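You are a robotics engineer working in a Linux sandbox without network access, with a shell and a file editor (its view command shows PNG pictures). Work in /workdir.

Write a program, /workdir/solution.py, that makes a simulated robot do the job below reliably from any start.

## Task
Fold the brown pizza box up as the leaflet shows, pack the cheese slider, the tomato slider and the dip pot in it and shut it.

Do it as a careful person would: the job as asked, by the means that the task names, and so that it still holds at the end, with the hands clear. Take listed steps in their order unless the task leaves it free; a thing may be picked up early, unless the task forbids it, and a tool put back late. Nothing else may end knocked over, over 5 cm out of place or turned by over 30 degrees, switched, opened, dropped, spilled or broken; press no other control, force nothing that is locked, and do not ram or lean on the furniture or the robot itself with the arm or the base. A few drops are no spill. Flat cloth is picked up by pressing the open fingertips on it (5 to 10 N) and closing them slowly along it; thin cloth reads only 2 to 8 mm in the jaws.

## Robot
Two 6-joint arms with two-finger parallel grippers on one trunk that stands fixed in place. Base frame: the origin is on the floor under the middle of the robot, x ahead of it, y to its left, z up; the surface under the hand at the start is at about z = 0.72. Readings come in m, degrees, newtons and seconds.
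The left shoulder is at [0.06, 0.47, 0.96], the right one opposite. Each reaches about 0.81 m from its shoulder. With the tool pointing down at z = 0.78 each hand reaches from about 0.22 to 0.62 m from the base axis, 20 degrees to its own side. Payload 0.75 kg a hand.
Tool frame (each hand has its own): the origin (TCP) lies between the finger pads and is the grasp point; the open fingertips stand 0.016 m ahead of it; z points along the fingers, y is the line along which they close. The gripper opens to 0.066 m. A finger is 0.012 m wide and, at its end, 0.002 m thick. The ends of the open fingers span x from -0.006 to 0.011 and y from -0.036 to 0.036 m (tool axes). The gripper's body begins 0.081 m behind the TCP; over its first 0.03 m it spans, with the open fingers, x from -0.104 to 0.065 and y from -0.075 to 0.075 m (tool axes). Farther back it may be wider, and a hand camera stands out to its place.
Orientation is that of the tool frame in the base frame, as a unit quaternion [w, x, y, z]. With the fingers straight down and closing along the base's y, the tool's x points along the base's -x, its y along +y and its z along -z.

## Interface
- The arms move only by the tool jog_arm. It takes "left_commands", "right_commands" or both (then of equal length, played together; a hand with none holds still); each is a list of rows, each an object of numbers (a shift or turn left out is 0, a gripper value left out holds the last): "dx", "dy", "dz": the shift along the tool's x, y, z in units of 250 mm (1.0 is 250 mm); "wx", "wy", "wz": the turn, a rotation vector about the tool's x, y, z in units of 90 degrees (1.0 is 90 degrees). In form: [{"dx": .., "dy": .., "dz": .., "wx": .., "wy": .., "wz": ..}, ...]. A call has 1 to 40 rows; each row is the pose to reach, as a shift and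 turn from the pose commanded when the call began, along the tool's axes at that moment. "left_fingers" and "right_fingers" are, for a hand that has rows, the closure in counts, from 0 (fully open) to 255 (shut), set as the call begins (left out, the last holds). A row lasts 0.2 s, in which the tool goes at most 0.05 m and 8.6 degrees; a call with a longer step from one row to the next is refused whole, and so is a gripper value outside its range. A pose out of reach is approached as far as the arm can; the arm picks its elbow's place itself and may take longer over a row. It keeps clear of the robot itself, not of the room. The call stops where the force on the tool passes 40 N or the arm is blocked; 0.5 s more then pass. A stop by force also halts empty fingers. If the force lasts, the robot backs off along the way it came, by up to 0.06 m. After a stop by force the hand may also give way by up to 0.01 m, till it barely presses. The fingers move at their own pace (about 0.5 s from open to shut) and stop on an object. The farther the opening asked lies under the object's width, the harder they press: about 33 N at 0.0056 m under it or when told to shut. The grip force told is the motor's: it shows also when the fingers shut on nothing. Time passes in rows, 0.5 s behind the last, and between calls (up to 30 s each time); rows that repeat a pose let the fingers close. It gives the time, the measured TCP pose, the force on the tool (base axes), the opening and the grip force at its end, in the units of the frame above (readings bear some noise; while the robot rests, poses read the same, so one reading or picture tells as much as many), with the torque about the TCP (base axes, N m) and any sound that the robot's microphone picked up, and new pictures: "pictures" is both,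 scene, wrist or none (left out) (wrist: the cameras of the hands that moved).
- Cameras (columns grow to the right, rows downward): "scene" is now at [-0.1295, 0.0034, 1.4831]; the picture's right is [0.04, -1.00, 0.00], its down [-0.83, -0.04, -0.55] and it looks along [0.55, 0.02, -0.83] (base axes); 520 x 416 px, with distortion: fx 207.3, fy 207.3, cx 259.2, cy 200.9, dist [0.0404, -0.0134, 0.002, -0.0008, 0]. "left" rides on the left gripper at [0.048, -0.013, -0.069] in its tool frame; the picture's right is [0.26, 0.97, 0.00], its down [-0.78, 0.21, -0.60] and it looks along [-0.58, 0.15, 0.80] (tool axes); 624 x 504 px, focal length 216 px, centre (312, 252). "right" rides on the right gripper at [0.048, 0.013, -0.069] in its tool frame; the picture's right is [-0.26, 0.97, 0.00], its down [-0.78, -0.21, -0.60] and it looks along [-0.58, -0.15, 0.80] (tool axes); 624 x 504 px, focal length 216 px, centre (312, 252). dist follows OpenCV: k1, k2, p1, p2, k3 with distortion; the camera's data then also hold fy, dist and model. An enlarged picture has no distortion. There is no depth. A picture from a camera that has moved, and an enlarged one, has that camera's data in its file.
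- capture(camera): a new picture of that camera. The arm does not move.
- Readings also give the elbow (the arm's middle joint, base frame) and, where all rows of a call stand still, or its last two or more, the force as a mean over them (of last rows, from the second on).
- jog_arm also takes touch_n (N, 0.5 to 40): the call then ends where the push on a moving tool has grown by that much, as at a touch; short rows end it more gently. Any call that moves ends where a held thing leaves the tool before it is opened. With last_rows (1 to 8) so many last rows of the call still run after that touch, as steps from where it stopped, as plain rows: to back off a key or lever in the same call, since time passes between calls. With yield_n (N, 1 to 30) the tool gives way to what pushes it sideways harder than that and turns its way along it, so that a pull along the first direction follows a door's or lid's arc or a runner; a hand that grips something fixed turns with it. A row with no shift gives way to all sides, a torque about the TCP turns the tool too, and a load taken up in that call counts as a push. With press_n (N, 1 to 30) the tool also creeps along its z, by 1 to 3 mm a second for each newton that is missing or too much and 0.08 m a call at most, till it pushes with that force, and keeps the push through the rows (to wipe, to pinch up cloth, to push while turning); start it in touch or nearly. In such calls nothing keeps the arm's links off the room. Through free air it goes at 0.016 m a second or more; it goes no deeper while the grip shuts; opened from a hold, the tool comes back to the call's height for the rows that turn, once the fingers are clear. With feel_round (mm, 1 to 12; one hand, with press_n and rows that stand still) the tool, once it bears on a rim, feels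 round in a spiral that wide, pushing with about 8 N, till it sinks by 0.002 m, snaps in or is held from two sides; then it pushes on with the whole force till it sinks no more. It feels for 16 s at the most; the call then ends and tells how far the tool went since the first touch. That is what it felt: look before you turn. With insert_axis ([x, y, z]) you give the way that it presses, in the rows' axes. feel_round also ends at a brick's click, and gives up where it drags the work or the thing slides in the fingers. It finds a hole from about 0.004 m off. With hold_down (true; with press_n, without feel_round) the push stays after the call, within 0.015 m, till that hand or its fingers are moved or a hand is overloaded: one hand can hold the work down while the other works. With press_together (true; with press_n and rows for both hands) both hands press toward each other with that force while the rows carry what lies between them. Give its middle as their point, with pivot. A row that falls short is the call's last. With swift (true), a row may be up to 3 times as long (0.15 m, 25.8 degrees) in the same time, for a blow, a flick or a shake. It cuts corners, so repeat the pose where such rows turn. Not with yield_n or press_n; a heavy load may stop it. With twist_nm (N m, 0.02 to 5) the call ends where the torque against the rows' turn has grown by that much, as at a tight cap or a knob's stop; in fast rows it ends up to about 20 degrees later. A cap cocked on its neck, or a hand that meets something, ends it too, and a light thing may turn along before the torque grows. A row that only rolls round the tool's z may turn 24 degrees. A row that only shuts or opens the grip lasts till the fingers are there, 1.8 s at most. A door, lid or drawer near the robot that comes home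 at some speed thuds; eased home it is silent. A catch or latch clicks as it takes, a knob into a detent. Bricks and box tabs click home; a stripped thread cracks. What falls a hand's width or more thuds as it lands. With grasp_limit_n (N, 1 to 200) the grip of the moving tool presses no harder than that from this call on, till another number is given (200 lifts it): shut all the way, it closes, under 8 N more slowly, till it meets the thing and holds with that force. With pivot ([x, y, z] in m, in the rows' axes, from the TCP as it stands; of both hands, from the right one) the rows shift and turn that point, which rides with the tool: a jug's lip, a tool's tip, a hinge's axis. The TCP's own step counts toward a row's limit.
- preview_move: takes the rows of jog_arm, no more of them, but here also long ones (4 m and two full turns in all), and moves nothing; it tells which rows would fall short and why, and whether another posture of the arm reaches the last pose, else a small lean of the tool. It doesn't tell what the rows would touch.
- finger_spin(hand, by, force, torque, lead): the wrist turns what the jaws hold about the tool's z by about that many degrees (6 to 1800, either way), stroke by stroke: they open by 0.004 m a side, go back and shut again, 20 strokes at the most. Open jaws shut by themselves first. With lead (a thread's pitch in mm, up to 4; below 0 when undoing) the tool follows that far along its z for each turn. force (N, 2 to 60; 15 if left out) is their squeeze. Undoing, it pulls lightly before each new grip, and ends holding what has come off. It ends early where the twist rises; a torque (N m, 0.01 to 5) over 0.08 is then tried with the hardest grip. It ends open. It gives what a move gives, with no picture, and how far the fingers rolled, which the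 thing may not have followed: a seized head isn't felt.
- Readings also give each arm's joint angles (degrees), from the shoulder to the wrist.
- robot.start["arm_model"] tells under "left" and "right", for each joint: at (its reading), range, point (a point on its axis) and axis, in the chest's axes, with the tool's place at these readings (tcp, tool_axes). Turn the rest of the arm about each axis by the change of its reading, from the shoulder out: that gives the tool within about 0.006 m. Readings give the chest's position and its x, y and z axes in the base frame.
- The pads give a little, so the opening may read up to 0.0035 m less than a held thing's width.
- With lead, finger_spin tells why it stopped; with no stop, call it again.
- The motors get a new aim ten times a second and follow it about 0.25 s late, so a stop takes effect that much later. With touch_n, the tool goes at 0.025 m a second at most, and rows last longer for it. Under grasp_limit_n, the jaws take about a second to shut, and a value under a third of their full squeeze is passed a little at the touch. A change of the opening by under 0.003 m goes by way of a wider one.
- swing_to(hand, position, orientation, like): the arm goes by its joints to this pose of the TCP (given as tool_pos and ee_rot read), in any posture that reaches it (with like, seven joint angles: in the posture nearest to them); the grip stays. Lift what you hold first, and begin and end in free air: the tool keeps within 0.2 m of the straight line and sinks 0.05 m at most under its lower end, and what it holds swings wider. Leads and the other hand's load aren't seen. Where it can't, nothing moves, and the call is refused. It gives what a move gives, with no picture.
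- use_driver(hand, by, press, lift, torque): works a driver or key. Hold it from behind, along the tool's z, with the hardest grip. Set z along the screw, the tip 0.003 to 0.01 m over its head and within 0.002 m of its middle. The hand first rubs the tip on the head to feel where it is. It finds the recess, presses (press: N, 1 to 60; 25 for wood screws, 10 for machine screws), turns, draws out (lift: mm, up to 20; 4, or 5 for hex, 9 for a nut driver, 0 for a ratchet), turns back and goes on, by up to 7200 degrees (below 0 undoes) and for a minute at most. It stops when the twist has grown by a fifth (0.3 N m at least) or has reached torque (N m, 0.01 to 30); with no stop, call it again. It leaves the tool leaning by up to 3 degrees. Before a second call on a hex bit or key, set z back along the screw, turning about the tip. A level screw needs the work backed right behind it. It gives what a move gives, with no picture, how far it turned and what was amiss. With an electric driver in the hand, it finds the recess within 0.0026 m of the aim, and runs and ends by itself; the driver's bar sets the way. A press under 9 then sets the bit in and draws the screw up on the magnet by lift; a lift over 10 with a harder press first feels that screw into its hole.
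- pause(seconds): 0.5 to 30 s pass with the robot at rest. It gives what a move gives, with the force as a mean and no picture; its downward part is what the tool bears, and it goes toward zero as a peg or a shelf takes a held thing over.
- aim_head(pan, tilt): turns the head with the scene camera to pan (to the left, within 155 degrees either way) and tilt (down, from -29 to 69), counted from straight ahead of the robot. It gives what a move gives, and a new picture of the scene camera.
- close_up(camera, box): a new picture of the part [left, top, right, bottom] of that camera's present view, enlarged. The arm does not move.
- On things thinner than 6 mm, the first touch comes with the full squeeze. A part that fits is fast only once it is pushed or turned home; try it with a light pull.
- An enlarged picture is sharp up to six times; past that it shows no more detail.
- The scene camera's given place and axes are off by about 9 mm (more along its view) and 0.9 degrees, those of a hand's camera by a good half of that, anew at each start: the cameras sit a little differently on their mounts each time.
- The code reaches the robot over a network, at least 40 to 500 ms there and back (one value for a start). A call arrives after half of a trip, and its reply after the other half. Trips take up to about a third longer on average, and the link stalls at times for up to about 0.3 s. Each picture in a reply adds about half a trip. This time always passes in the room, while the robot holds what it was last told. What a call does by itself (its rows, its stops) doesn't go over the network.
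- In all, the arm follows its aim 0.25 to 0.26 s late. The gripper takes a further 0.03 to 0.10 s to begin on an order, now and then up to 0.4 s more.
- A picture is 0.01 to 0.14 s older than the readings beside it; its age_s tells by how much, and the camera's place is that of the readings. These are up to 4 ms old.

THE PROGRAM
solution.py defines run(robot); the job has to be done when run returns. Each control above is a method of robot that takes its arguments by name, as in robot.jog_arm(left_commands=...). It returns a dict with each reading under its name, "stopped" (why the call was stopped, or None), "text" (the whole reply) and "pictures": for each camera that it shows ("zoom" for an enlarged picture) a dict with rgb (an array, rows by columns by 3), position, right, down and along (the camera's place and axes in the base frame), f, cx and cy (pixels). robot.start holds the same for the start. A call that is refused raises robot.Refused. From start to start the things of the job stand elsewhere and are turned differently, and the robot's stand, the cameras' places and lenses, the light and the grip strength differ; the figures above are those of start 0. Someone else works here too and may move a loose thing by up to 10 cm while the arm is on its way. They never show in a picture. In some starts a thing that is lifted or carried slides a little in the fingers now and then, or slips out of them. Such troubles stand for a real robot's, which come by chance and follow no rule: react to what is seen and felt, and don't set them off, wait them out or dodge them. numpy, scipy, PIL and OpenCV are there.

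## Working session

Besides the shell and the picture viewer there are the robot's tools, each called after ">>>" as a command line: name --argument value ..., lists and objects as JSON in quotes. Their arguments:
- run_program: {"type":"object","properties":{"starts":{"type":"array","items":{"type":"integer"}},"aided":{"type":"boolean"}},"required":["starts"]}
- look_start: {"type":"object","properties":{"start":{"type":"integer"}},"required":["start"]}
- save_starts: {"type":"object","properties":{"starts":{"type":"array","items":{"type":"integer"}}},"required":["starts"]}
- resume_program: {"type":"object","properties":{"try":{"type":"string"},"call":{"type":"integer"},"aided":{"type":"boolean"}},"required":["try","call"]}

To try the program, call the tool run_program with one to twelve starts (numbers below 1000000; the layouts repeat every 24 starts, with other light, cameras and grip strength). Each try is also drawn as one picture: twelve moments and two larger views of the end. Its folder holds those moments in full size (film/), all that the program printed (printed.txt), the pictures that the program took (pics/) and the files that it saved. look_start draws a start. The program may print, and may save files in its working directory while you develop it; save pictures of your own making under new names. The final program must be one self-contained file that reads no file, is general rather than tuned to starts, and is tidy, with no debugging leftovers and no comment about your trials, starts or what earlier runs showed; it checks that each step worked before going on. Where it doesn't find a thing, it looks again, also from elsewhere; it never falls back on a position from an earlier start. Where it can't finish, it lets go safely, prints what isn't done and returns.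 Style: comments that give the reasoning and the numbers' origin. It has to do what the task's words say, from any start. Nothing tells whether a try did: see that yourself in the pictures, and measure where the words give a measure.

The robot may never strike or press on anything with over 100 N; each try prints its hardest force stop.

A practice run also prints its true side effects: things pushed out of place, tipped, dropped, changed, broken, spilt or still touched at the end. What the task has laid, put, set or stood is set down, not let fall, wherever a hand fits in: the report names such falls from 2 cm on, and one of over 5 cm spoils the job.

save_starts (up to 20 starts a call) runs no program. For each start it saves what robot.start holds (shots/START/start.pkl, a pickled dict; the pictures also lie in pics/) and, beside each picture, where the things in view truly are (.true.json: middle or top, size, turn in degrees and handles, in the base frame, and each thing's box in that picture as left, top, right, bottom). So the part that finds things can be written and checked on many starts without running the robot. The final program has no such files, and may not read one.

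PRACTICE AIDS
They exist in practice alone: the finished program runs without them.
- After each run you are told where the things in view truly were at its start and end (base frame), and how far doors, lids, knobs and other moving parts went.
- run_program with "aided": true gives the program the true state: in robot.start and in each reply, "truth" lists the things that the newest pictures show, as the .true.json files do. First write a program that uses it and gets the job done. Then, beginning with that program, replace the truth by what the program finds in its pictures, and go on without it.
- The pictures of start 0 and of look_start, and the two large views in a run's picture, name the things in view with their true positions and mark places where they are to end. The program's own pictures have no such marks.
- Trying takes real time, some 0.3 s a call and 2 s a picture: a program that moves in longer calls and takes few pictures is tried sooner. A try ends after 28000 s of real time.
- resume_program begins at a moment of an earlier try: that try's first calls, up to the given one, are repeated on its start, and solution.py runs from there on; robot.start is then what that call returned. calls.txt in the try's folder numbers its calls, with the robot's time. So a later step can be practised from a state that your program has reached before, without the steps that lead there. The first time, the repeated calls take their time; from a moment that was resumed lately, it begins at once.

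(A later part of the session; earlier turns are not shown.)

```bash
cd /workdir; cat src/f_fold.py
```

```text
# ---------------------------------------------------------------- folding
# Measured on this card: a crease bent to some angle springs back to 0.64 of what that exceeds 15 degrees,
# and resists with about 1.6 N mm a radian for each mm of its length.

HOLD_FORCE = 24.0       # on the base: with the finger's friction enough for the folds, and well under the 40 N stop
EDGE_PUSH = 12.5        # on a flat panel's edge: enough to lift it past its yield, less than the holder bears
FOLD_GAP = 40.0
WALL_HEIGHT = 58.0
STRIP = tuple(TUCKED)
NOSE_UP = 36.0                  # what the back wall's crease keeps of a right angle, under the box's weight
SPREAD = {'side': 70, 'fron': 55, 'wing': 32, 'flap': 64}      # how far from its middle a panel's edge is worked at
CURLED = 48.0                   # bent this far in all at the wall top, the strip is too short for the inner finger
STRIP_SPOTS = (22, 52, 82)      # along the inner wall's edge: on a tab or clear of both
# Where the box is wished to be (x, y, heading) for each part of the work. They follow from the robot's build:
# there both arms reach with bent wrists, and the panels that rise pass its plate. best_place fits them to the room.
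PLACES = {name: np.array(place, float) for name, place in {
    'side-': (311, -191, 45), 'side+': (345, -215, 42), 'back ear+': (378, -205, 46), 'ears': (305, -160, 47),
    'front wall': (310, -175, 48), 'lid': (518, -4, 46), 'packing': (358, -100, 68)}.items()}


def rest_after(peak):
    return 0.64 * max(peak - 15, 0)


def peak_for(rest):
    return rest / 0.64 + 15


def fold_force(angle, rest, length, radius):
    return 1.6 * length * np.radians(max(angle - max(rest, rest_after(angle)), 0)) / radius


def some_of(steps, count):
    """Evenly spaced steps of a stroke, enough to plan it by."""
    return [steps[k] for k in np.linspace(0, len(steps) - 1, count).astype(int)]


def stacked(ways):
    """Tips and axes of many strokes, from a list of their steps."""
    return np.stack([way[0] for way in ways], 1), np.stack([way[1] for way in ways], 1)


def outer_finger(R, outward, gap):
    """From between the jaws to the end of the finger that lies toward 'outward'."""
    y = R[..., 1]
    return y * np.sign(np.sum(y * outward, axis=-1, keepdims=True)) * gap / 2


def under_edge(edge, radial, outward, depth, R, gap=FOLD_GAP):
    """Where the tip is when a panel's edge has ridden 'depth' up the outer finger's face.

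    Once the panel is steeper than the finger, the finger's end pushes on its face, that far from the edge.
    """
    along = np.cross(UP, outward)
    down = unit(R[..., 2] - np.multiply.outer(R[..., 2] @ along, along))
    steeper = (-radial @ outward > down @ outward)[..., None]
    return edge + depth * np.where(steeper, -radial, down) - outer_finger(R, outward, gap)


class Folder(Watcher):
    """The folds. One hand presses the box on the table, the other works."""

    def __init__(self, robot):
        super().__init__(robot)
        self.peaks = {}             # how far each crease has been bent
        self.flat = False           # whether the strip was last taken to lie flat

    def insist(self, what, done, action, panel, tries, place=None, slack=6):
        """Bring the box to its place and attempt a step at a panel, until the look after it shows that it is done."""
        self.shy = 0.0
        for _ in range(tries):
            if done():
                return
            if place is not None:
                self.bring(place + [min(self.shy, 21), 0, 0], slack)
            self.attempt(what, action, panel)
        if not done():
            raise GiveUp(f'could not {what}')

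    def attempt(self, what, action, panel=None):
        before = self.box
        for step in (action, self.withdraw):
            try:
                step()
            except Miss as miss:
                print(f'Trouble on the way to {what}: {miss}')
        self.look(panel, before)
        if (before.ground, self.box.ground) == ('lid', 'base') and panel != 'back wall':
            print('The box has rocked forward off its lid.')
            self.fold_back()

    def withdraw(self):
        """Take all push off both hands, loosen their hold and lift them the way that is freest.

        Where there is room, shut fingers that bear on the box go last, so that the other hand cannot take it along.
        """
        for arm in self.arms:
            if arm.force.any():
                arm.q = arm.measured()
            if arm.holding:
                self.release(arm, self.opening(arm) + 20)
        paths = {}
        for arm in self.arms:
            tip, R = arm.pose()
            if tip[2] < TABLE + 75:
                ups = UP - np.linspace(0, 1, 4)[:, None] * R[:, 2] * [1, 1, 0] / max(-R[2, 2], 0.5)
                tips = tip + ups[:, None] * np.linspace(0, TABLE + 85 - tip[2], 7)[1:, None]
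                space = np.nan_to_num(self.free_space(arm, arm.solve(tips, R), arm.gap), nan=-99)
                freest = np.minimum(space, 20).sum(1).argmax()
                paths[arm] = self.straight(arm, [Way(tip, R), Way(tips[freest, -1], R, step=25)])
        for arm in self.arms:
            holder = self.other(arm)
            if len(paths) == 2 and arm.gap > holder.gap == 0 and arm_to_arm(
                    arm.balls(np.array([q for q, _ in paths[arm]])), holder.balls()).min() > 5:
                self.play({arm: paths.pop(arm)})
        if paths:
            self.play(paths)

    def stand_clear(self):
        for step in (self.withdraw, lambda: self.park(self.left), lambda: self.park(self.right)):
            try:
                step()
            except Miss as miss:
                print(f'Trouble in drawing back: {miss}')

    def best_place(self, wish, shapes, margin, *tasks):
        """The place nearest the wished one where the box, in all these shapes, keeps a margin to the room.

        Each task lists ways (arm, opening, tips, axes) to work at the box as it stands; one should be possible there.
        """
        here = self.box.place
        points = np.concatenate([rim_points(shape)[::6] for shape in shapes]
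                                + [slab.world(np.c_[slab.corners, 0 * slab.offsets])
                                   for shape in shapes for slab in shape.solids()])
        outside = {name: solid for name, solid in (self.things | {'plate': PLATE}).items()
                   if name == 'tray' or self.box.slabs['base'].distance(solid.t) > 5}
        best = wish
        for spread in (35, 25, 10, 4):
            places = best + self.rng.normal(0, spread, (200, 3)) * [1, 1, 0.18] * np.arange(200).clip(0, 1)[:, None]
            turns = rot(2, np.radians(places[:, 2] - here[2]))

            def there(points):
                return (points - here * [1, 1, 0]) @ np.swapaxes(turns, 1, 2) + (places * [1, 1, 0])[:, None]

            # If it cannot be helped, the tray may be nudged; the leaflet less so, and the rest not at all.
            cost = norm((places - wish) * [1, 1, 4])
            for name, solid in outside.items():
                overlap = np.maximum(margin - solid.distance(there(points), sideways=True).min(1), 0)
                cost += {'tray': 0.5, 'leaflet': 4}.get(name, 20) * overlap ** 2
            for task in tasks:
                hardships = []
                for arm, gap, tips, R in task:
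                    q = arm.solve(there(tips), turns[:, None] @ R)
                    clear = np.nan_to_num(np.minimum(clearance(arm.balls(q, gap), self.room()), arm.off_plate(q, gap)))
                    hardships.append((np.maximum(6 - joint_room(q), 0) ** 2 + np.maximum(14 - clear, 0) ** 2).max(1))
                cost += 2 * np.min(hardships, axis=0)
            best = places[cost.argmin()]
        return best

    def pressing_plans(self, arm, spots, boxes, keep=300, dragged=None):
        """Ways to press with the shut fingers on one of the spots (u, v) of the panels that lie on the table."""
        n = 900
        home = unit((arm.shoulder - boxes[0].at(*spots[0])) * [1, 1, 0])
        R = tilted(home, self.rng.uniform(-30, 52, n), self.rng.uniform(-42, 42, n), self.rng.uniform(-180, 180, n))
        choice = self.rng.integers(len(spots), size=n)
        spots = np.c_[np.array(spots)[choice], CARD + resting_height(R)]
        places = [boxes[0]] + [dragged] * bool(dragged)
        tips = np.stack([box.slabs[box.ground].world(spots) for box in places], 1)
        tilt = np.degrees(np.arccos(-R[:, 2, 2]))
        flat = [name for name in PANELS if all(box.axes(name)[2, 2] > 0.99 for box in boxes)]
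        cost = 0.1 * tilt + np.maximum(tilt - 42, 0) + 2 * choice * bool(dragged)
        return self.rate(arm, R, tips, 0, boxes + places[1:], flat, cost, keep)

    def ridge_plans(self, arm, u, alongs, boxes):
        """Ways to press on the wall top with the shut fingers, their broad way across it so that they stay on it."""
        n, (out, along, _) = 400, self.box.axes()
        lean, ahead = self.rng.uniform(-45, 45, n), self.rng.uniform(-12, 12, n)
        R = tilted(along, lean, -ahead, self.rng.choice([0, 180], n) + self.rng.uniform(-25, 25, n))
        spots = np.c_[np.full(n, u), self.rng.choice(alongs, n), WALL_HEIGHT + resting_height(R)]
        return self.rate(arm, R, self.box.slabs['base'].world(spots)[:, None], 0, boxes,
                         (*STRIP, 'side+', 'front ear+', 'front ear-'), abs(lean) / 8 + abs(ahead) / 4, 100)

    def team(self, options):
        """Of several (worker's plans, holder's plans), the best pair."""
        score, work, hold = max((self.pair(*option) for option in options), key=lambda found: found[0])
        if work is None:
            raise Miss('there is no room for both hands')
        return work, hold

    def make_room(self, arm, postures):
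        """Park the other hand if it is near any of these postures."""
        other = self.other(arm)
        if arm_to_arm(arm.balls(postures), other.balls()).min() < 30 and not other.force.any():
            self.park(other)

    def hover(self, arm, tip, R, gap):
        """Come to a place above the work and take out what the arm is off there."""
        self.fly(arm, tip, R, gap)
        self.move(arm, Way(tip, R), rest=1)
        if not self.other(arm).force.any():
            self.check_place()

    def press(self, plan, force=HOLD_FORCE):
        tip, R = plan.tips[0], plan.R
        self.make_room(plan.arm, plan.q)
        self.hover(plan.arm, tip + UP * 18, R, 0)
        self.move(plan.arm, Way(tip, R, step=6), Way(tip, R, -UP * force), rest=1)
        excess = self.felt(plan.arm) - HOLD_FORCE - 2
        if excess > 2:      # it has met the card early
            self.move(plan.arm, Way(tip, R, -UP * max(force - excess, force / 2)), rest=1)
        # With the joints' friction, leaning may show twofold in the reading, which has to stay under the force stop.
        plan.arm.brace = max(34 - self.felt(plan.arm), 4) / 2

    def drag(self, place):
        """Drag the flat blank under two pressing fingers, which grip the card a little better than the table does.

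        They press far apart and near the corners of panels, or the table's friction would win in a turn;
        for the same reason the finger that goes less far presses less.
        """
        start, end = self.box, self.box.moved(place)
        spots = {self.left: [(120, 130), (120, 80), (70, 130), (75, 80), (175, 75), (120, 40)],
                 self.right: [(-120, -130), (-70, -130), (-120, -80), (-75, -80), (-170, -75), (-75, -40)]}
        plans = self.team([[self.pressing_plans(arm, spots[arm], [start], 40, end) for arm in self.arms]])
        travels = [norm(plan.tips[1] - plan.tips[0]) for plan in plans]
        loads = {plan.arm: 5 + 9 * travel / max(travels) for plan, travel in zip(plans, travels)}
        for plan in plans:
            self.press(plan, loads[plan.arm])
        aims = {plan.arm: plan.tips[0] for plan in plans}
        for share in (1, 0.6, 0.6):
            left = [(plan.tips[1] - plan.arm.pose(plan.arm.measured())[0]) * [1, 1, 0] for plan in plans]
            if max(norm(left)) < 5 or max(map(self.felt, self.arms)) > 30:
                break
            paths = {}
            for plan, d in zip(plans, left):
                tips = np.linspace(aims[plan.arm], aims[plan.arm] + d * share, int(max(norm(left)) / 10) + 3)
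                force = 2.5 * d / max(norm(d), 5) - UP * loads[plan.arm]
                paths[plan.arm] = [(plan.arm.solve(tip, plan.R), force) for tip in [*tips, tips[-1]]]
                aims[plan.arm] = tips[-1]
            if any(joint_room(path[-1][0]) < -9 for path in paths.values()):
                break
            self.play(paths)
        self.box = end

    def pinch(self, arm, force=14):
        """Shut the jaws on card, so lightly that their opening still shows whether there is any."""
        arm.holding = True
        self.move(arm, gap=0, rest=5, grasp_limit_n=force)
        if self.opening(arm) < 0.7:
            raise Miss('the jaws shut on nothing')

    def release(self, arm, gap):
        arm.holding = False
        self.move(arm, gap=gap, rest=2, grasp_limit_n=200)

    def pinch_pose(self, box, name, along, depth, side, flip):
        """Tip and axes for the jaws astride a standing wall, 'depth' down from its top, the wrist leaning along it."""
        crease, angle = box.crease(name), box.angles[name]
        z = -np.multiply.outer(cos(side), crease.radial(angle)) - np.multiply.outer(sin(side), crease.along)
        tip = (crease.middle + crease.radial(angle) * (PANELS[name].reach - depth)
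               + crease.normal(angle) * PANELS['wall top'].reach / 2 * (name == 'front wall')
               + np.multiply.outer(along, crease.along))
        return tip, frame(z, np.multiply.outer(flip, crease.normal(angle)))

    def holding_plans(self, arm, boxes, name, depth, swivel=False):
        """Ways to come down astride a standing wall, go along with all these boxes and leave it again.

        With 'swivel' the hand keeps its axes and lets the wall turn between the fingers.
        """
        n, path = 300, [boxes[0], *boxes, boxes[-1]]
        along, side = self.rng.uniform(-1, 1, n) * SPREAD[name[:4]], self.rng.uniform(-35, 35, n)
        flip = self.rng.choice([-1, 1], n)
        tips, R = stacked([self.pinch_pose(box, name, along, depth, side, flip) for box in path])
        if swivel:
            R[:] = R[:, :1]
        tips[:, [0, -1]] -= R[..., 2][:, [0, -1]] * (depth + 20)
        return self.rate(arm, R, tips, 32, path, STRIP if name == 'front wall' else [name],
                         abs(along) / 20 + abs(side) / 8)

    def grab(self, plan, force):
        """Pinch a wall as planned. Returns the ways from there on."""
        ways = [Way(*pose) for pose in zip(plan.tips, plan.R)]
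        self.make_room(plan.arm, plan.q)
        self.hover(plan.arm, *ways[0][:2], 32)
        self.move(plan.arm, ways[1])
        self.pinch(plan.arm, force)
        return ways[1:]
< truncated lines 287-497 >
...ble from a flat one, so in doubt both ways take turns.
        self.flat = edge[2] < TABLE + (8 if self.flat else 18)
        if self.flat:       # the push eases off, or the soft arm would jump far in once the edge rides up the finger
            self.lift(arm, self.start_lift(arm, first, R, self.strip(0, 0).crease('wall top'), 58.3, along, 7))
        else:
            beside = edge - outer_finger(R, out, FOLD_GAP) + out * 12
            self.hover(arm, beside + UP * 15, R, FOLD_GAP)
            self.move(arm, Way(beside - UP * min(edge[2] - TABLE - 1, 20), R))
        self.move(arm, ways[0]._replace(force=-3 * out, step=7), *ways[1:], rest=1)
        self.box = self.strip(rest_after(89), 15)
        self.take(self.robot.pause(seconds=12))
        tip = ways[-1].tip
        self.move(arm, *[Way(tip + out * ahead + UP * up, R, step=15) for ahead, up in ((35, 5), (65, 35), (70, 70))])

    def tuck_stroke(self, side, flip, along):
        """Box, way and opening for each step that folds the wall top over and the inner wall down.

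        The inner finger first presses hard just inside the wall top, which bends that alone, then goes out on
        the inner wall and leads it down. The hand leans outward, so that the other finger gets behind the front
        wall; closing, it keeps that from springing back, and the wall top ends up between the two.
        """
        out, steps = self.box.axes()[0], []
        rest = [self.box.angles[name] for name in STRIP]
        # The three angles, how far out on the inner wall the finger is, the hand's lean and its downward push.
        keys = [(78, 14, 12, 35, 28, 0), (86, 22, 19, 35, 28, 1), (88, 34, 27, 35, 28, 2), (88, 47, 29, 35, 30, 3),
                (88, 57, 30, 34, 33, 3), (88, 58, 30, 24, 35, 5), (88, 60, 30, 15, 35, 7), (88, 72, 36, 14, 33, 10),
                (88, 82, 46, 16, 29, 10), (88, 86, 58, 21, 22, 8), (89, 86, 68, 30, 13, 5), (89, 86, 72, 44, 4, 2)]
        keys = [(*rest, 34, 28, 0)] * 2 + keys
        for k, (wall, top, inner, lever, lean, push) in enumerate(keys):
            box, R = self.box.folded(dict(zip(STRIP, (wall, top, inner)))), tilted(out, lean + 0 * side, side, flip)
            crease, foot = box.crease('inner wall'), box.crease('front wall')
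            finger = crease.point(inner, lever, along)
            if k < 2:       # down beside the free edge, then in under it
                finger += out * (20 * crease.radial(inner) @ out + 12) + UP * 25 * (k == 0)
            gap = 56
            if k > 1 and top + inner > 80:
                gap = (finger - foot.point(wall, 0)) @ foot.normal(wall) / cos(lean + wall - 90) + 1
            steps.append((box, Way(finger + outer_finger(R, out, gap), R, -UP * push), gap))
        return self.catch_stroke(side, flip, along) + steps[7:] if sum(rest[1:]) > CURLED else steps

    def catch_stroke(self, side, flip, along):
        """The first steps for a strip that has sprung back curled: the outer finger stands the front wall up."""
        foot, start, steps = self.box.crease('front wall'), self.box.angles['front wall'], []
        walls = np.r_[start, start, np.linspace(start, 88, 5), 88, 88]
        for k, (wall, gap) in enumerate(zip(walls, [FULL_GAP] * 7 + [57, 48])):
            R = tilted(foot.out, np.interp(wall, [20, 88], [55, 35]) + 0 * side, side, flip)
            tip = under_edge(foot.point(wall, 55, along), foot.radial(wall), foot.out,
                             np.clip(55 * sin(wall) - 4, 0, 12), R, gap)
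            way = Way(tip + foot.out * 14 * (k < 2) - R[..., 2] * 25 * (k == 0), R,
                      0.6 * fold_force(wall, start, 196, 43) * foot.normal(wall))
            steps.append((self.box.folded({'front wall': wall}), way, gap))
        return steps

    def tuck_strip(self):
        """Fold the wall top over and the inner wall down, working in line with a tab."""
        side, flip, along = np.tile(np.arange(-28, 29, 2.0), 2), np.repeat([0, 180], 29), 50
        out = self.box.axes()[0]
        spots = [(u, v) for u in (-60, -45, -30) for v in (-40, -20, 0, 20, 40)]
        steps = self.tuck_stroke(side, flip, along)
        boxes, ways, _ = zip(*some_of(steps, 7))
        tips, R = stacked(ways)
        work, hold = self.team([(self.rate(arm, R, tips, 40, boxes, STRIP, abs(abs(side) - 20) / 3),
                                 self.pressing_plans(self.other(arm), spots, [box for box, _, _ in steps[2:11]]))
                                for arm in self.arms])
        arm, steps = work.arm, self.tuck_stroke(side[work.index], flip[work.index], along)
        self.press(hold)
        self.hover(arm, *steps[0][1][:2], steps[0][2])
        for _, way, gap in steps[1:]:
            self.move(arm, way, gap=gap, rest=1)
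            if gap < 45 and (arm.pose(arm.measured())[0] - way.tip) @ out > 3:
                arm.q = arm.measured()      # left out there by its friction, the hand would press on the wall itself
                self.move(arm, way._replace(tip=way.tip - out * 2), rest=1)
        self.box = self.box.folded(TUCKED)
        self.seat_tabs(arm, along, steps[-1][1].R)
        self.release(arm, 30)

    def seat_tabs(self, arm, along, R):
        """Squeeze the foot of the inner wall home.

        The tabs are 2 mm too long to pass and scrape over the base. A slight lift eases that,
        and an outward pull adds to the squeeze.
        """
        out, gap = self.box.axes()[0], self.opening(arm)
        self.move(arm, Way(self.box.at(93 - gap / 2, along, 9), R, -UP * 3), gap=gap + 2, rest=3)
        for pull in (0, 3, 5, 7, 0, 7, 9, 0, 9, 11):
            gap = self.opening(arm)
            if gap < 11:
                return self.press_tabs(arm, Way(self.box.at(96 - gap / 2, along, 12), R))
            self.move(arm, Way(self.box.at(96 - gap / 2, along, 12), R, UP * 3 + out * pull), gap=0, rest=4)
        raise Miss('the inner wall did not come home')

    def press_tabs(self, arm, way):
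        """A hard squeeze has brought the tabs over their slots; under a light one they can be pushed in."""
        for push in (0, 10, 18):
            self.move(arm, Way(way.tip - UP * push / 8, way.R, -UP * push), gap=0, rest=4, grasp_limit_n=10)
        self.move(arm, way)

    def push_tabs(self):
        """Squeeze again, with the jaws leaning in a little so that they bear on the inner wall's foot, not its top."""
        upright = self.box.folded({'front wall': self.rng.uniform(91, 93)})
        arm, (way, away) = self.take_hold([upright], ['front wall'], 44.5, 200)
        self.press_tabs(arm, way)
        self.release(arm, 32)
        self.move(arm, away)

    def bring(self, place, slack=6):
        """Slide the box to a place where the hands have room: by a wall if one stands, else flat."""
        if self.box.tucked and self.clicks < 2:     # until the tabs have clicked, the wall may spring open
            return 0
        walls = [name for name in ('side-', 'side+') if self.box.angles[name] > 60 and self.box.ground == 'base']
        walls += ['front wall'] * self.box.tucked
        slides = 0
        while slides < 4 and norm((self.box.place - place) * [1, 1, 2.5]) > slack:
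            self.attempt('slide the box', lambda: self.shift(place, walls) if walls else self.drag(place))
            slides += 1
        return slides

    def fold(self, name, rest, least, how, place, slack):
        """Fold a panel so that it should rest at 'rest', until the pictures show it beyond 'least'."""
        self.insist(f'fold the {name}', lambda: self.box.angles[name] > least, lambda: how(name, rest), name, 14,
                    place, slack)

    def clear_place(self, name, wish):
        """A place near the wished one where the named panel can swing up, and a hand can work at it."""
        works = []
        for along, side in itertools.product(np.array([-1, 0, 1]) * SPREAD[name[:4]], (-18.0, 18.0)):
            steps = self.edge_stroke(name, 0, 145, tilted(self.box.crease(name).out, 13.0, side), 15, along)
            tips, R = (np.array(part) for part in zip(*[way[:2] for _, way in steps[::11]]))
            works.append((self.lifter(name), FOLD_GAP, tips, R))
        return self.best_place(wish, [self.box.folded({name: angle}) for angle in (0, 45, 60, 85)], 8, works)

    def fold_sides(self):
        for name, slack in (('side-', 16), ('side+', 6)):
            self.fold(name, 85, 82, self.raise_panel, self.clear_place(name, PLACES[name]), slack)

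    def fold_ears(self):
        """Once the ear next to the robot's plate is in, the box can come nearer to the left arm."""
        way = self.ear_stroke('back ear+', 90, np.array([9.0]), np.array([1]))[0][1]
        R = tilted(self.box.axes()[1], np.array([30.0]), 0.0, 90.0)
        place = self.best_place(PLACES['back ear+'], [self.box], 5, [(self.right, 20, way.tip, way.R)],
                                [(self.left, 0, self.box.at(u, 80)[None], R) for u in (180, 195)])
        self.bring(place, 7)
        self.look('back ear+')      # under the plate it was out of sight, and it may have been bent there
        self.fold('back ear+', 91, 84, self.turn_ear, place, 7)
        place = self.best_place(PLACES['ears'], [self.box], 12)
        for name, least in (('front ear+', 81), ('front ear-', 81), ('back ear-', 84)):
            self.fold(name, 91, least, self.turn_ear, place, 12)

    def work_front(self):
        wall, top, inner = (self.box.angles[name] for name in STRIP)
        if self.box.tucked:
            self.push_tabs()
        elif wall > 42 or top + inner > CURLED:
            self.tuck_strip()
        else:
            self.raise_strip()

    def fold_front(self):
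        R = tilted(self.box.axes()[0], np.array([10, 15]), np.array([-3, 20]))
        works = [(self.left, FOLD_GAP, np.array([self.box.at(193, v)] * 2), R) for v in STRIP_SPOTS]
        self.insist('fold the front wall until both tabs click', lambda: self.box.tucked and self.clicks >= 2,
                    self.work_front, 'front wall', 18, self.best_place(PLACES['front wall'], [self.box], 8, works), 10)

    def pitched(self, pitch, place, bend=0.0):
        """The box with its nose up. Its lid lies flat on the table once the pitch has passed the crease's bend."""
        angles = {'base': max(bend - pitch, 0), 'back wall': max(pitch, bend), 'lid': 0}
        return Box(place, 'lid', self.box.angles | angles)

    def rock_up(self):
        """Fold the back wall by tipping the rest of the box up about its crease.

        The box stays nose up, as far as the crease keeps its bend. So it can slide on over the things in
        front of it, which brings its lid out from under the robot's plate, flat and in reach.
        If the crease is bent already, a shallow hold and a short swing put the box back on its lid.
        """
        start, bend = self.box.place, self.box.angles['back wall']
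        peak, depth = (97, 38) if bend < 26 else (60, 22)
        end = self.best_place(PLACES['lid'], [self.pitched(NOSE_UP - 5, start)], 12)
        pitch = bend * (self.box.ground == 'lid') - self.box.angles['base']
        pitches = np.r_[np.linspace(pitch, peak, 13), np.linspace(peak, NOSE_UP, 7)[1:]]
        shares = np.interp(np.maximum.accumulate(pitches) - pitches[0], [0, 20, 45, peak], [0, 0.5, 0.95, 1])
        boxes = [self.pitched(pitch, start + (end - start) * share, bend) for pitch, share in zip(pitches, shares)]
        arm, ways = self.take_hold(boxes, ['front wall'], depth, 200)
        self.box = self.pitched(NOSE_UP, boxes[-1].place)
        self.move(arm, *ways[:13], rest=1)
        self.take(self.robot.pause(seconds=10))
        self.move(arm, *ways[13:-1])
        self.release(arm, 32)
        self.move(arm, ways[-1])

    def fold_back(self):
        self.insist('fold the back wall', lambda: self.box.ground == 'lid' and self.box.angles['back wall'] > 25,
                    self.rock_up, 'back wall', 4)

    def start_flap(self, name, rest=20):
        """The right wrist is too straight at the flap to lift its edge by friction.

        So that hand holds the flap down instead, while the left one raises the lid by its wing.
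        """
        angles = np.r_[np.linspace(0, peak_for(rest), 5), np.linspace(rest, 0, 3)]
        boxes = [Box(self.box.place, name, self.box.angles | {name: angle, 'wing+': 74}) for angle in angles]
        spots = [(u, v) for u in (-336, -344) for v in (-45, -25, -5, 15)]
        work, hold = self.team([(self.holding_plans(self.left, boxes, 'wing+', 24, swivel=True),
                                 self.pressing_plans(self.right, spots, boxes[:5:2]))])
        self.press(hold, 20)
        arm, ways, hinge = work.arm, self.grab(work, 10), self.box.crease(name)
        # The box's weight, the crease and the twist in the pinch take about 4.5 N; the stretched arm is soft.
        lifts = [way._replace(force=4.5 * unit(np.cross(hinge.along, way.tip - hinge.middle))) for way in ways[1:5]]
        self.lift(arm, lifts, unit(lifts[-1].force))
        self.box = self.box.folded({name: rest})
        self.take(self.robot.pause(seconds=3))
        self.move(arm, ways[5])
        self.move(hold.arm, Way(hold.tips[0], hold.R), Way(hold.tips[0] + UP * 35 - hold.R[:, 2] * 20, hold.R))
        self.move(arm, *ways[6:-1], rest=1)
        self.release(arm, 32)
        self.move(arm, ways[-1])

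    def raise_flap(self, name, rest):
        if self.box.angles[name] > 11:      # its edge is then high enough for a finger
            self.raise_panel(name, rest)
        else:
            self.start_flap(name)

    def fold_lid(self):
        """The wings have to stand upright to go in. The flap is left short, so that it rubs and holds the lid."""
        steps = [('wing-', 83, 81, self.raise_panel, 14), ('wing+', 78, 68, self.raise_panel, 14),
                 ('flap', 62, 55, self.raise_flap, 10),
                 ('wing+', 83, 81, self.raise_panel, 14)]        # it has been bent back as a handle
        for name, rest, least, how, slack in steps:
            self.fold(name, rest, least, how, self.clear_place(name, PLACES['lid']), slack)

    def rock_down(self):
        """Put the box back on its base. The lid rises as the nose comes down, and passes the robot's plate."""
        start, pitch, boxes = self.box.place, self.box.angles['back wall'], [self.box]
        for share, way in ((0.15, 0.1), (0.3, 0.25), (0.45, 0.45), (0.6, 0.65), (0.75, 0.85), (0.88, 1), (1, 1)):
            shape = self.box.folded({'base': pitch * share})
            place = self.best_place(start + (PLACES['packing'] - start) * way, [shape], 12)
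            boxes.append(shape.moved(place))
        arm, ways = self.take_hold(boxes, ['front wall'], 38, 200)
        self.move(arm, *ways[:-1], rest=1)
        self.box = Box(place, 'base', self.box.angles)
        self.release(arm, 32)
        self.move(arm, ways[-1])

    def stand(self):
        self.insist('put the box on its base', lambda: self.box.ground == 'base', self.rock_down, 'back wall', 4)
```

```bash
cd /workdir; cat src/g_pack.py src/z_run.py
```

```text
# ---------------------------------------------------------------- packing and shutting

# The items' shapes as circles (radius, height), measured in pictures, and the colours that show them:
# a slider has far more red than blue, the pot's lid far more red than green.
Item = namedtuple('Item', 'radius height circles colour')
SLIDER = Item(27.5, 42.0, ((25, 2), (27, 10), (27.5, 27), (22, 36), (10, 41)), (0, 2, 0.85))
POT = Item(26.0, 28.0, ((26, 28),), (0, 1, 0.6))
ITEMS = {'cheese slider': SLIDER, 'tomato slider': SLIDER, 'dip pot': POT}
FLOOR = TABLE + 3.5     # the tray's and the box's alike
GENTLE_GRIP = 4.0       # buns dent from 7 N on
LOOSE_GAP = 62.0        # lets an item go without shoving its neighbours
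GRIP_HEIGHT = 27.0      # of the TCP over an item's underside
CARRY_HEIGHT = 69.0     # of an item's underside: just over the walls
# Places in the box (u, v) that keep an item a centimetre from where the flap and the wings come down.
SLOTS = [(u, v) for u in (-42, -22, -2, 18, 38) for v in (-50, -25, 0, 25, 50)]


def item_slab(name, foot):
    radius, height = ITEMS[name].radius - 3, ITEMS[name].height
    return Slab([(radius * cos(a), radius * sin(a)) for a in range(0, 360, 30)], height, t=np.array(foot, float))


def silhouette(item, foot, eye, step):
    """Points on an item's outline, seen from the eye, and outward steps there."""
    around = np.c_[cos(np.arange(0, 360, 10)), sin(np.arange(0, 360, 10))]
    cloud = np.concatenate([np.c_[around * radius, np.full(36, FLOOR + height)] for radius, height in item.circles])
    outward = around @ frame(foot - eye, np.array([0.0, 1, 0]))[:, :2].T
    return cloud[(cloud @ outward.T).argmax(0)], outward * step


def find_item(views, item, foot, reach, taken=()):
    """Where such an item stands, within reach of 'foot' and not at a place taken; None if none shows."""
    images = [view.stronger(*item.colour) for view in views]
    for reach, step in ((reach, 7), (9, 1.5), (2, 0.5)):
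        places = grid([*foot[:2], 0], reach, step)
        for other in taken:
            places = places[norm(places[:, :2] - other[:2]) > (48 if step > 2 else 0)]
        place, contrast = best_match([(view, image, *silhouette(item, foot, view.eye, step + 1.5))
                                      for view, image in zip(views, images)], places)
        foot = np.r_[place[:2], FLOOR]
        if step > 2 and contrast < 0.3:
            return None
    return foot


class Packer(Folder):
    def survey(self):
        """Find the three items, wherever they are. Of the two sliders, the tomato one shows more red."""
        middle = np.array([520.0, 0.0, FLOOR])
        for tries in range(3):
            views = [self.zoom_view(middle, 430)] + [self.hand_view(arm) for arm in self.arms if tries]
            feet = []
            for item in (POT, SLIDER, SLIDER):
                foot = find_item(views, item, middle, 400, feet)
                feet += [] if foot is None else [foot]
            if len(feet) == 3:
                break
            self.look_around()
        else:
            raise GiveUp('the sliders and the dip pot are not all to be seen')
        red, body = views[0].stronger(*POT.colour), grid([0, 0, 18], 27, 1.5)
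        feet[1:] = sorted(feet[1:], key=lambda foot: sample(red, views[0].project(foot + body)).mean())
        for name, foot in zip(('dip pot', 'cheese slider', 'tomato slider'), feet):
            self.things[name] = item_slab(name, foot)
        if not any(map(self.packed, ITEMS)):
            self.things['tray'] = find_tray(views[0], np.mean(feet, axis=0))

    def spot(self, arm, name):
        """From close above, the hand's own camera tells best where its fingers will meet the item."""
        foot = find_item([self.hand_view(arm)], ITEMS[name], self.things[name].t, 14)
        if foot is None:
            raise Miss(f'the {name} is not where it was')
        return foot

    def packed(self, name):
        u, v, _ = self.box.axes() @ (self.things[name].t - self.box.at(0, 0))
        return abs(u + 2) < 60 and abs(v) < 68

    def grips(self, foot, gap, *gone):
        """Either hand's poses at an item that stands at 'foot', worst first; 'index' tells how the item is held."""
        lean, veer, flip = (a.ravel() for a in np.meshgrid(np.arange(0, 50, 3.5), np.arange(-90, 91, 10), (90, 270)))
        things, plans = self.things, []
        self.things = {name: slab for name, slab in things.items() if name not in (*gone, 'tray')}
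        for arm in self.arms:
            R = rot(2, np.radians(veer)) @ tilted(unit((arm.shoulder - foot) * [1, 1, 0]), lean, 0 * lean, flip)
            tips = np.array([foot, [*foot[:2], TABLE + CARRY_HEIGHT]]) + UP * GRIP_HEIGHT + (R @ TIP)[:, None]
            plans += [plan._replace(index=(arm, lean[plan.index], flip[plan.index])) for plan in self.rate(
                arm, R, tips, gap, [self.box], ['base'], lean / 6 + abs(veer) / 20, len(R))][::-1]
        self.things = things
        return plans

    def plan_packing(self, name):
        """The poses at the item and at its slot, chosen so that those still to come find room for the fingers too.

        The hand leans alike in both, so the item stays level.
        """
        names = [name] + [other for other in ITEMS if other != name and not self.packed(other)]
        feet = np.array([self.box.at(*slot) for slot in SLOTS] + [self.things[n].t for n in ITEMS if n not in names])
        picks = [{plan.index: plan for plan in self.grips(self.things[other].t, FULL_GAP, *names[:k + 1])}
                 for k, other in enumerate(names)]
        places, scores, crowding = {}, {}, {}
        for slot, foot in enumerate(feet[:len(SLOTS)]):
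            plans = self.grips(foot, LOOSE_GAP, *ITEMS)
            if plans:
                places[slot] = plans
                scores[slot] = [np.array([min(plan.score, pick[plan.index].score) if plan.index in pick and
                                          abs(plan.q - pick[plan.index].q).max() < 2.2 else -np.inf for plan in plans])
                                for pick in picks]
                balls = np.array([plan.balls[0] for plan in plans])[:, None] - feet[:, None]
                clear = np.maximum(norm(balls[..., :2]) - 27.5, balls[..., 2] - 42) - RADII
                crowding[slot] = 3 * np.maximum(6 - clear.min(-1), 0)
        best, taken = (-np.inf,), list(range(len(SLOTS), len(feet)))
        for slots in itertools.permutations(places, len(names)):
            apart = min(norm(a - b) for a, b in itertools.combinations(feet[[*slots, *taken]], 2))
            if apart > 59:
                values = [scores[slot][k] - crowding[slot][:, [*slots[:k], *taken]].sum(1)
                          for k, slot in enumerate(slots)]
                worth = min(map(np.max, values)) + np.mean([value.max() for value in values]) + 2 * min(apart, 68)
                if worth > best[0]:
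                    best = worth, places[slots[0]][values[0].argmax()]
        if len(best) == 1:
            raise Miss(f'no hand can take the {name} to a free place in the box')
        return picks[0][best[1].index], best[1]

    def pack_item(self, name):
        pick, place = self.plan_packing(name)
        arm, (grasp, lifted, placed, over) = pick.arm, [Way(tip, plan.R) for plan in (pick, place) for tip in plan.tips]
        self.make_room(arm, np.r_[pick.q, place.q])
        self.hover(arm, *lifted[:2], FULL_GAP)
        shift = self.spot(arm, name) - self.things[name].t
        grasp, lifted = (way._replace(tip=way.tip + shift) for way in (grasp, lifted))
        self.approach(arm, grasp, ITEMS[name].height - 2)
        arm.holding = True
        self.move(arm, gap=0, rest=8, grasp_limit_n=GENTLE_GRIP)
        self.check_held(arm, name)
        try:
            self.move(arm, lifted._replace(step=15), over._replace(step=20))
            self.check_held(arm, name)
            self.check_place()
            self.approach(arm, placed._replace(tip=placed.tip - UP), 12)
        except Miss:
            if self.opening(arm) > ITEMS[name].radius:      # still held: put it back rather than let it fall
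                tip, R = arm.pose()
                self.move(arm, Way(np.r_[tip[:2], lifted.tip[2]], R), lifted._replace(step=20), grasp)
            raise
        self.things[name] = item_slab(name, placed.tip - placed.R @ TIP - UP * GRIP_HEIGHT)
        self.release(arm, LOOSE_GAP)
        self.move(arm, over._replace(step=15))

    def approach(self, arm, way, height):
        """Come straight down to a way, taking out what the arm is off at some height above it."""
        above = way._replace(tip=way.tip + UP * height)
        self.move(arm, above._replace(tip=above.tip + UP * 6, step=15), rest=1)
        self.settle(arm)
        self.move(arm, above, way._replace(step=6), rest=1)

    def check_held(self, arm, name):
        if self.opening(arm) < ITEMS[name].radius:
            raise Miss(f'the {name} is not in the fingers')

    def pack(self):
        """Each time all three are looked for anew: one may have been moved, or have slipped out on the way."""
        for _ in range(8):
            self.survey()
            if self.bring(self.best_place(PLACES['packing'], [self.box], 12), 35):
                self.survey()
            names = [name for name in ITEMS if not self.packed(name)]
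            if not names:
                return
            self.attempt(f'pack the {names[0]}', lambda: self.pack_item(names[0]))
        raise GiveUp(f'could not pack the {names[0]}')

    def lid_stroke(self, back, side, flip, along):
        """Box, way and opening for each step that swings the lid over and leads its flap in behind the front wall.

        The rear finger pushes the lid up and slides toward its end, which pulls the back wall upright before the
        wings reach the ears. Then it slides back, and the front finger comes down on the flap and bends it in.
        """
        out, steps = self.box.axes()[0], []
        wall, lid, flap = (self.box.angles[name] for name in ('back wall', 'lid', 'flap'))
        # Back wall, lid and flap, how far the rear finger is from the lid's end, the lean, the opening and the push.
        keys = [(wall + (90 - wall) * f, lid + (38 - lid) * f, flap, np.interp(f, [0, 0.6, 1], [18, 36, 15]),
                 -back * (1 - f), 66, 0) for f in np.linspace(0, 1, 13)]
        keys += [(90, 45, flap, 14, 0, 66, 0), (90, 53, flap, 16, 0, 66, 0), (90, 59, flap, 32, 0, 66, 0),
                 (90, 64, flap, 48, 2, 66, 1), (90, 66, 85, 53, 7, 62, 3), (90, 67, 100, 55, 11, 57, 5),
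                 (90, 68, 110, 55, 13, 52, 6), (90, 73, 108, 55, 12, 53, 6), (90, 78, 105, 55, 10, 54, 6)]
        for wall, lid, flap, depth, lean, gap, push in keys:
            box = self.box.folded({'back wall': wall, 'lid': lid, 'flap': flap})
            crease, R = box.crease('lid'), tilted(out, lean + 0 * side, side, flip)
            tip = under_edge(crease.point(lid, PANELS['lid'].reach, -along), crease.radial(lid), -out, depth, R, gap)
            steps.append((box, Way(tip, R, crease.normal(lid) * min(lid / 30, 1.4) - out * push), gap))
        return steps

    def shut_lid(self):
        n, out, options = 150, self.box.axes()[0], []
        back, side, flip = self.rng.uniform(-15, 25, n), self.rng.uniform(-25, 25, n), self.rng.choice([0, 180], n)
        for along in (-30, 0):
            steps = self.lid_stroke(back, side, flip, along)
            boxes, ways, _ = zip(*some_of(steps, 8))
            tips, R = stacked(ways)
            plans = self.rate(self.right, R, tips, FULL_GAP, boxes, ('lid', 'flap', *STRIP),
                              abs(side) / 4 + abs(back) / 8)
            options.append(([plan._replace(index=(plan.index, along)) for plan in plans],
                            self.ridge_plans(self.left, 90, (80, 86), [self.box, steps[-1][0]])))
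        work, hold = self.team(options)
        arm, (i, along) = work.arm, work.index
        steps = self.lid_stroke(back[i], side[i], flip[i], along)
        self.press(hold, 16)
        first = steps[0][1]
        self.hover(arm, first.tip - out * 8 - first.R[:, 2] * 30, first.R, FULL_GAP)
        self.move(arm, first._replace(tip=first.tip - out * 8))
        self.move(arm, *[way for _, way, _ in steps[:15]], rest=1)
        for _, way, gap in steps[15:]:
            self.move(arm, way, gap=gap, rest=1)
        self.box = self.box.folded({'back wall': 90, 'lid': 78, 'flap': 90})
        self.move(arm, steps[-1][1]._replace(force=-UP), gap=FULL_GAP, rest=1)
        holder = hold.arm
        self.move(holder, Way(hold.tips[0], hold.R), Way(hold.tips[0] + UP * 20 + out * 25, hold.R))
        R = tilted(out, 0.0, side[i], flip[i])
        self.move(arm, *[Way(self.box.at(60, along, height), R, -UP * push, 5)
                         for height, push in ((74, 3), (66, 5), (59, 8), (58, 10))], rest=1)
        self.take(self.robot.pause(seconds=20))
        self.box = self.box.folded({'lid': 90})
        self.move(arm, *[Way(self.box.at(60, along, height), R) for height in (62, 75, 110)], rest=1)

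    def shut(self):
        """Shut is when the lid lies level, within what the pictures can tell."""
        self.insist('shut the lid', lambda: self.box.angles['back wall'] + self.box.angles['lid'] > 174, self.shut_lid,
                    'lid', 5, self.best_place(PLACES['packing'], [self.box], 12), 45)


def run(robot):
    worker = Packer(robot)
    steps = [('find the box', worker.find_bearings), ('find what goes into it', worker.survey),
             ('fold the sides up', worker.fold_sides), ('fold the ears in', worker.fold_ears),
             ('fold the front wall up and over', worker.fold_front), ('fold the back wall up', worker.fold_back),
             ('fold the wings and the flap in', worker.fold_lid), ('put the box on its base', worker.stand),
             ('pack the sliders and the dip pot', worker.pack), ('shut the lid', worker.shut)]
    try:
        while steps:
            steps[0][1]()
            steps.pop(0)
        print('The box is folded, packed and shut.')
    except (GiveUp, Miss) as trouble:
        print(f'Stopped: {trouble}. Not done: {"; ".join(what for what, _ in steps)}.')
    finally:
        worker.stand_clear()
```

```bash
cd /workdir; sed -n 285,500p src/f_fold.py
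```

```text
        self.pinch(plan.arm, force)
        return ways[1:]

    def take_hold(self, boxes, walls, depth=24, force=14):
        """Pinch one of the walls with the hand that goes best along with the boxes. Returns the arm and its ways."""
        plans = [plan for name in walls for arm in self.arms for plan in self.holding_plans(arm, boxes, name, depth)]
        if not plans:
            raise Miss('no hand can get hold of the box')
        plan = max(plans, key=lambda plan: plan.score)
        return plan.arm, self.grab(plan, force)

    def shift(self, place, walls):
        """Pinch one of the standing walls and slide the box along the table."""
        arm, (start, end, away) = self.take_hold([self.box, self.box.moved(place)], walls)
        self.move(arm, *[way._replace(tip=way.tip + UP * 3) for way in (start, end)], end, rest=1)
        self.box = self.box.moved(place)
        self.release(arm, 32)
        self.move(arm, away)

    def edge_stroke(self, name, start, peak, R, swing, along):
        """Box and way for each step of the stroke that raises a panel whose edge is off the table.

        Past upright the hand leans back by 'swing' more, which spares reach.
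        """
        crease, reach = self.box.crease(name), PANELS[name].reach
        # At the flap the arm is so stiff that the finger has to stay off the table, or it would jam there.
        steps, first_depth = [], np.clip(reach * sin(start) - 5 * (name == 'flap'), 0, 12)
        for angle in np.linspace(start, peak, int((peak - start) / 6) + 2):
            depth = np.interp(angle, [start + 15, start + 50], [first_depth, 12])
            axes = about(crease.along, swing * np.interp(angle, [70, 125], [0, 1])) @ R
            tip = under_edge(crease.point(angle, reach, along), crease.radial(angle), crease.out, depth, axes)
            force = (0.8 * fold_force(angle, start, 176, reach - depth) * crease.normal(angle)
                     - np.interp(angle, [25, 55], [6, 0]) * crease.radial(angle))
            steps.append((self.box.folded({name: angle}), Way(tip, axes, force)))
        return steps

    def lifter(self, name):
        """The arm whose wrist is well bent at a panel's edge. A straight one is stiff and jams on the table."""
        return self.right if name in ('side-', 'wing-', 'flap') else self.left

    def plan_lift(self, name, stroke, alongs, inwards, off_line=20):
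        """Both hands' parts in a stroke that starts at the edge of a panel; the holder presses in line with it.

        The open hand leans 15 degrees away from the panel, so that the finger's face is a steep ramp.
        Returns the holder's plan, the working arm, its axes at the first touch, and the stroke's arguments.
        """
        box, crease, n = self.box, self.box.crease(name), 250
        lean, side = self.rng.uniform(10, 22, n), self.rng.uniform(17, 28, n) * self.rng.choice([-1, 1], n)
        flip, swing = self.rng.choice([0, 180], n), self.rng.uniform(0, 28, n)
        R = tilted(crease.out, lean, side, flip)
        first = tilted(crease.out, self.rng.uniform(3, lean - 4), -3 * np.sign(side), flip + 12 * np.sign(side))
        options = []
        for along in alongs:
            steps = stroke(R, swing, along)
            boxes, ways = zip(steps[0], *some_of(steps, 5), steps[1])
            tips = np.stack([way.tip for way in ways], 1)
            tips[:, :2] += crease.out * 8
            tips[:, -1] += UP * 15 - crease.out * 50        # where the soft arm jumps to if the finger slips off
            axes = np.stack([first] + [way.R for way in ways[1:]], 1)
            spots = [(crease.middle + crease.along * (along + aside) - crease.out * inward - box.at(0, 0))
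                     @ box.axes()[:2].T for aside in (-off_line, 0, off_line) for inward in inwards]
            cost = 0.5 * abs(lean - 15) + 0.3 * (abs(side) - 17) + abs(along) / 25 + swing / 20
            touched = STRIP if name == 'front wall' else [name]
            for arm in self.arms:
                plans = self.rate(arm, axes, tips, FOLD_GAP, boxes, touched, cost + 40 * (arm is not self.lifter(name)))
                options.append(([plan._replace(index=(plan.index, along)) for plan in plans],
                                self.pressing_plans(self.other(arm), spots, list(boxes[1:6:2]))))
        work, hold = self.team(options)
        i, along = work.index
        return hold, work.arm, first[i], (R[i], swing[i], along)

    def engage_edge(self, arm, R, tip, force, outward):
        """Bring the finger down beside the edge, onto the table if the edge is low, and up to it."""
        low = tip[2] - abs(R[2, 1]) * FOLD_GAP / 2 < TABLE + 2
        tip, down = tip + UP * 4.9 * abs(R[2, 0]), -UP * 5 * low
        self.hover(arm, tip + outward * 8 + UP * 12, R, FOLD_GAP)
        self.move(arm, Way(tip + outward * 7, R, NO_FORCE, 5), Way(tip + outward * 7, R, down), Way(tip, R, down, 4),
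                  Way(tip, R, force + down), rest=1)

    def start_lift(self, arm, first, R, crease, reach, along, last_push=EDGE_PUSH):
        """Flat card offers no gap to get under: push on its edge, and return the ways that lift it by 33 degrees.

        One corner of the finger's end takes the edge up by friction. That would slip at about 15 degrees,
        so after 4 mm the hand rocks from the axes 'first' to R, which walks the other corner under the edge.
        """
        corner = np.array([4.9 * np.sign(R[2, 0]), 0, 0])

        def way(angle, axes):
            tip = crease.point(angle, reach, along) - outer_finger(axes, crease.out, FOLD_GAP) - axes @ corner
            force = (fold_force(angle, 0, 176, reach) * crease.normal(angle)
                     - np.interp(angle, [12, 28], [EDGE_PUSH, last_push]) * crease.radial(angle))
            return Way(tip, axes, force, 3)

        ways = [way(0, first), way(5, first), way(8, frame(R[:, 2], first[:, 1])), way(9, R)]
        self.engage_edge(arm, first, ways[0].tip, ways[0].force, crease.out)
        return ways + [way(angle, R) for angle in range(12, 34, 3)]

    def overbend(self, name, rest):
        """How far to bend a crease for it to rest at 'rest': further each time that it has stayed short."""
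        now, last = self.box.angles[name], self.peaks.get(name, 0)
        more = np.clip((rest - now) / 0.64, 6, 15) if last and now > rest_after(last) - 20 else 0
        return max(peak_for(rest), last + more)

    def check_edge(self, arm):
        """An edge that bears on the finger pushes the jaws open, which the gripper's motor feels."""
        if self.reply[arm.name + '_grip_force'] < 0.5:
            raise Miss('the edge slipped off the finger')

    def lift(self, arm, ways, up=UP):
        """Follow ways that lift something, and on by what the arm trails them: a centimetre, when it is stretched."""
        self.move(arm, *ways, rest=1)
        last = ways[-1]
        for _ in range(2):
            if not arm.holding:
                self.check_edge(arm)
            low = (ways[-1].tip - arm.pose(arm.measured())[0]) @ up
            if low > 2:
                last = last._replace(tip=last.tip + up * min(low, 18))
                self.move(arm, last, rest=1)

    def raise_panel(self, name, rest):
        """Fold a panel up from the table and past its place."""
        peak, crease, start = self.overbend(name, rest), self.box.crease(name), self.box.angles[name]
        alongs = np.linspace(-1, 1, 5) * SPREAD[name[:4]]
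        hold, arm, first, (R, swing, along) = self.plan_lift(
            name, lambda *how: self.edge_stroke(name, 0, peak, *how), alongs, (100, 120, 140, 155),
            20 if start < 8 else 45)
        self.press(hold)
        if start < 8:
            self.lift(arm, self.start_lift(arm, first, R, crease, PANELS[name].reach, along))
            tip = arm.pose()[0]
            self.move(arm, Way(tip, R), Way(tip + crease.out * 18, R))
            start = 6
        steps = self.edge_stroke(name, start, peak, R, swing, along)
        self.engage_edge(arm, R, steps[0][1].tip, steps[0][1].force, crease.out)
        self.move(arm, *[way for _, way in steps[:5]], rest=1)
        if start < 30:
            self.check_edge(arm)
        self.move(arm, *[way for _, way in steps[5:]], rest=1)
        self.box, self.peaks[name] = self.box.folded({name: rest_after(peak)}), peak
        self.take(self.robot.pause(seconds=10))
        back = [way for box, way in steps if box.angles[name] > rest_after(peak) - 20][::-3]
        self.move(arm, *[Way(way.tip, way.R, step=20) for way in back[1:]])

    def ear_stroke(self, name, peak, lean, flip):
        """Box and way for each step that turns a pinched ear, the wrist leaning toward the ear's crease.

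        The jaws reach 13 mm down and cross the top edge 39 mm from the crease, which leaves the inner finger
        room up to 156 degrees. On the way they bring the side wall to 87 degrees, where the ear's lower edge
        still clears the card under it.
        """
        side, steps = PANELS[name].parent, []
        start, upright = self.box.angles[name], self.box.angles[side]
        for angle in np.linspace(start, peak, int((peak - start) / 5.9) + 2):
            box = self.box.folded({name: angle, side: np.interp(angle, [start, start + 25], [upright, 87])})
            crease = box.folded({side: min(box.angles[side] + 5, 87)}).crease(name)
            up = crease.along * np.sign(crease.along[2])
            z = np.multiply.outer(sin(lean), crease.radial(angle)) - np.multiply.outer(cos(lean), up)
            u, v = np.sign(PANELS[name].hinge)
            steps.append((box, Way(box.at(u * (88.2 + 39), v * 150.2, CARD / 2, name) + z * 13,
                                   frame(z, np.multiply.outer(flip, crease.normal(angle))))))
        return steps

    def turn_ear(self, name, rest):
        """Pinch an ear and roll the hand about its crease. A mere push would lean the softer side wall over."""
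        peak, gap = min(self.overbend(name, rest), 156), 20 if name == 'back ear+' else 30
        lean, flip = np.tile(np.arange(-15, 28, 3.0), 2), np.repeat([1, -1], 15)
        steps = self.ear_stroke(name, peak, lean, flip)
        boxes, ways = zip(*some_of(steps, 7))
        tips, R = stacked(ways)
        u, v = np.sign(PANELS[name].hinge)
        spots = [(a, b) for a in (-40, 0, 40, 55) for b in (-40, 0, 40) if np.hypot(a - 75 * u, b - 70 * v) > 125]
        spots += [(a, b) for a in (165, 178, 193) for b in (30, 55, 68, 82)]
        work, hold = self.team([(self.rate(arm, R, tips, 20, boxes, [name, PANELS[name].parent], abs(lean) / 5),
                                 self.pressing_plans(self.other(arm), spots, list(boxes[::3]))) for arm in self.arms])
        arm, steps = work.arm, self.ear_stroke(name, peak, lean[work.index], flip[work.index])
        self.press(hold, 16)
        first = steps[0][1]
        self.hover(arm, first.tip - first.R[:, 2] * 32, first.R, gap)
        self.move(arm, first)
        self.pinch(arm)
        self.move(arm, *[way for _, way in steps], gap=0, rest=1, grasp_limit_n=200)
        self.box, self.peaks[name] = self.box.folded({name: rest_after(peak) - 3}), peak
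        self.take(self.robot.pause(seconds=15))
        self.move(arm, *[way for box, way in steps[-2::-1] if box.angles[name] > rest_after(peak) - 6])
        self.release(arm, 24)

    def strip(self, wall, top):
        """The box with its front wall at an angle, and the two creases of the wall top sharing the angle 'top'."""
        return self.box.folded({'front wall': wall, 'wall top': top / 2, 'inner wall': top / 2})

    def strip_stroke(self, R, swing, along):
        """Box and way for each step that raises the front wall, from the free edge of the inner wall on.

        A push out there would fold the wall top over before the wall is up. So as soon as that edge is off
        the table, the finger goes in under it, as near to the wall top as lets the other finger clear the ears.
        """
        foot, steps = self.box.crease('front wall'), []
        walls = np.linspace(max(self.box.angles['front wall'], 22), 89, 12)
        for wall, top, lever in [(0, 0, 51.5), (0, 34, 51.5)] + [(wall, 22, 6) for wall in walls]:
            box = self.strip(wall, top)
            finger = box.crease('inner wall').point(top / 2, lever, along)
            steps.append((box, Way(finger - outer_finger(R, foot.out, FOLD_GAP), R,
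                                   0.8 * fold_force(wall, 0, 196, 68) * foot.normal(wall))))
        return steps

    def raise_strip(self):
        hold, arm, first, (R, swing, along) = self.plan_lift('front wall', self.strip_stroke, STRIP_SPOTS,
                                                             (110, 130, 150))
        self.press(hold)
        ways, out = [way for _, way in self.strip_stroke(R, swing, along)[2:]], self.box.axes()[0]
        edge = self.box.at(204.8, along, 0, 'inner wall')
        # Pictures hardly tell an edge just off the table from a flat one, so in doubt both ways take turns.
        self.flat = edge[2] < TABLE + (8 if self.flat else 18)
        if self.flat:       # the push eases off, or the soft arm would jump far in once the edge rides up the finger
            self.lift(arm, self.start_lift(arm, first, R, self.strip(0, 0).crease('wall top'), 58.3, along, 7))
```

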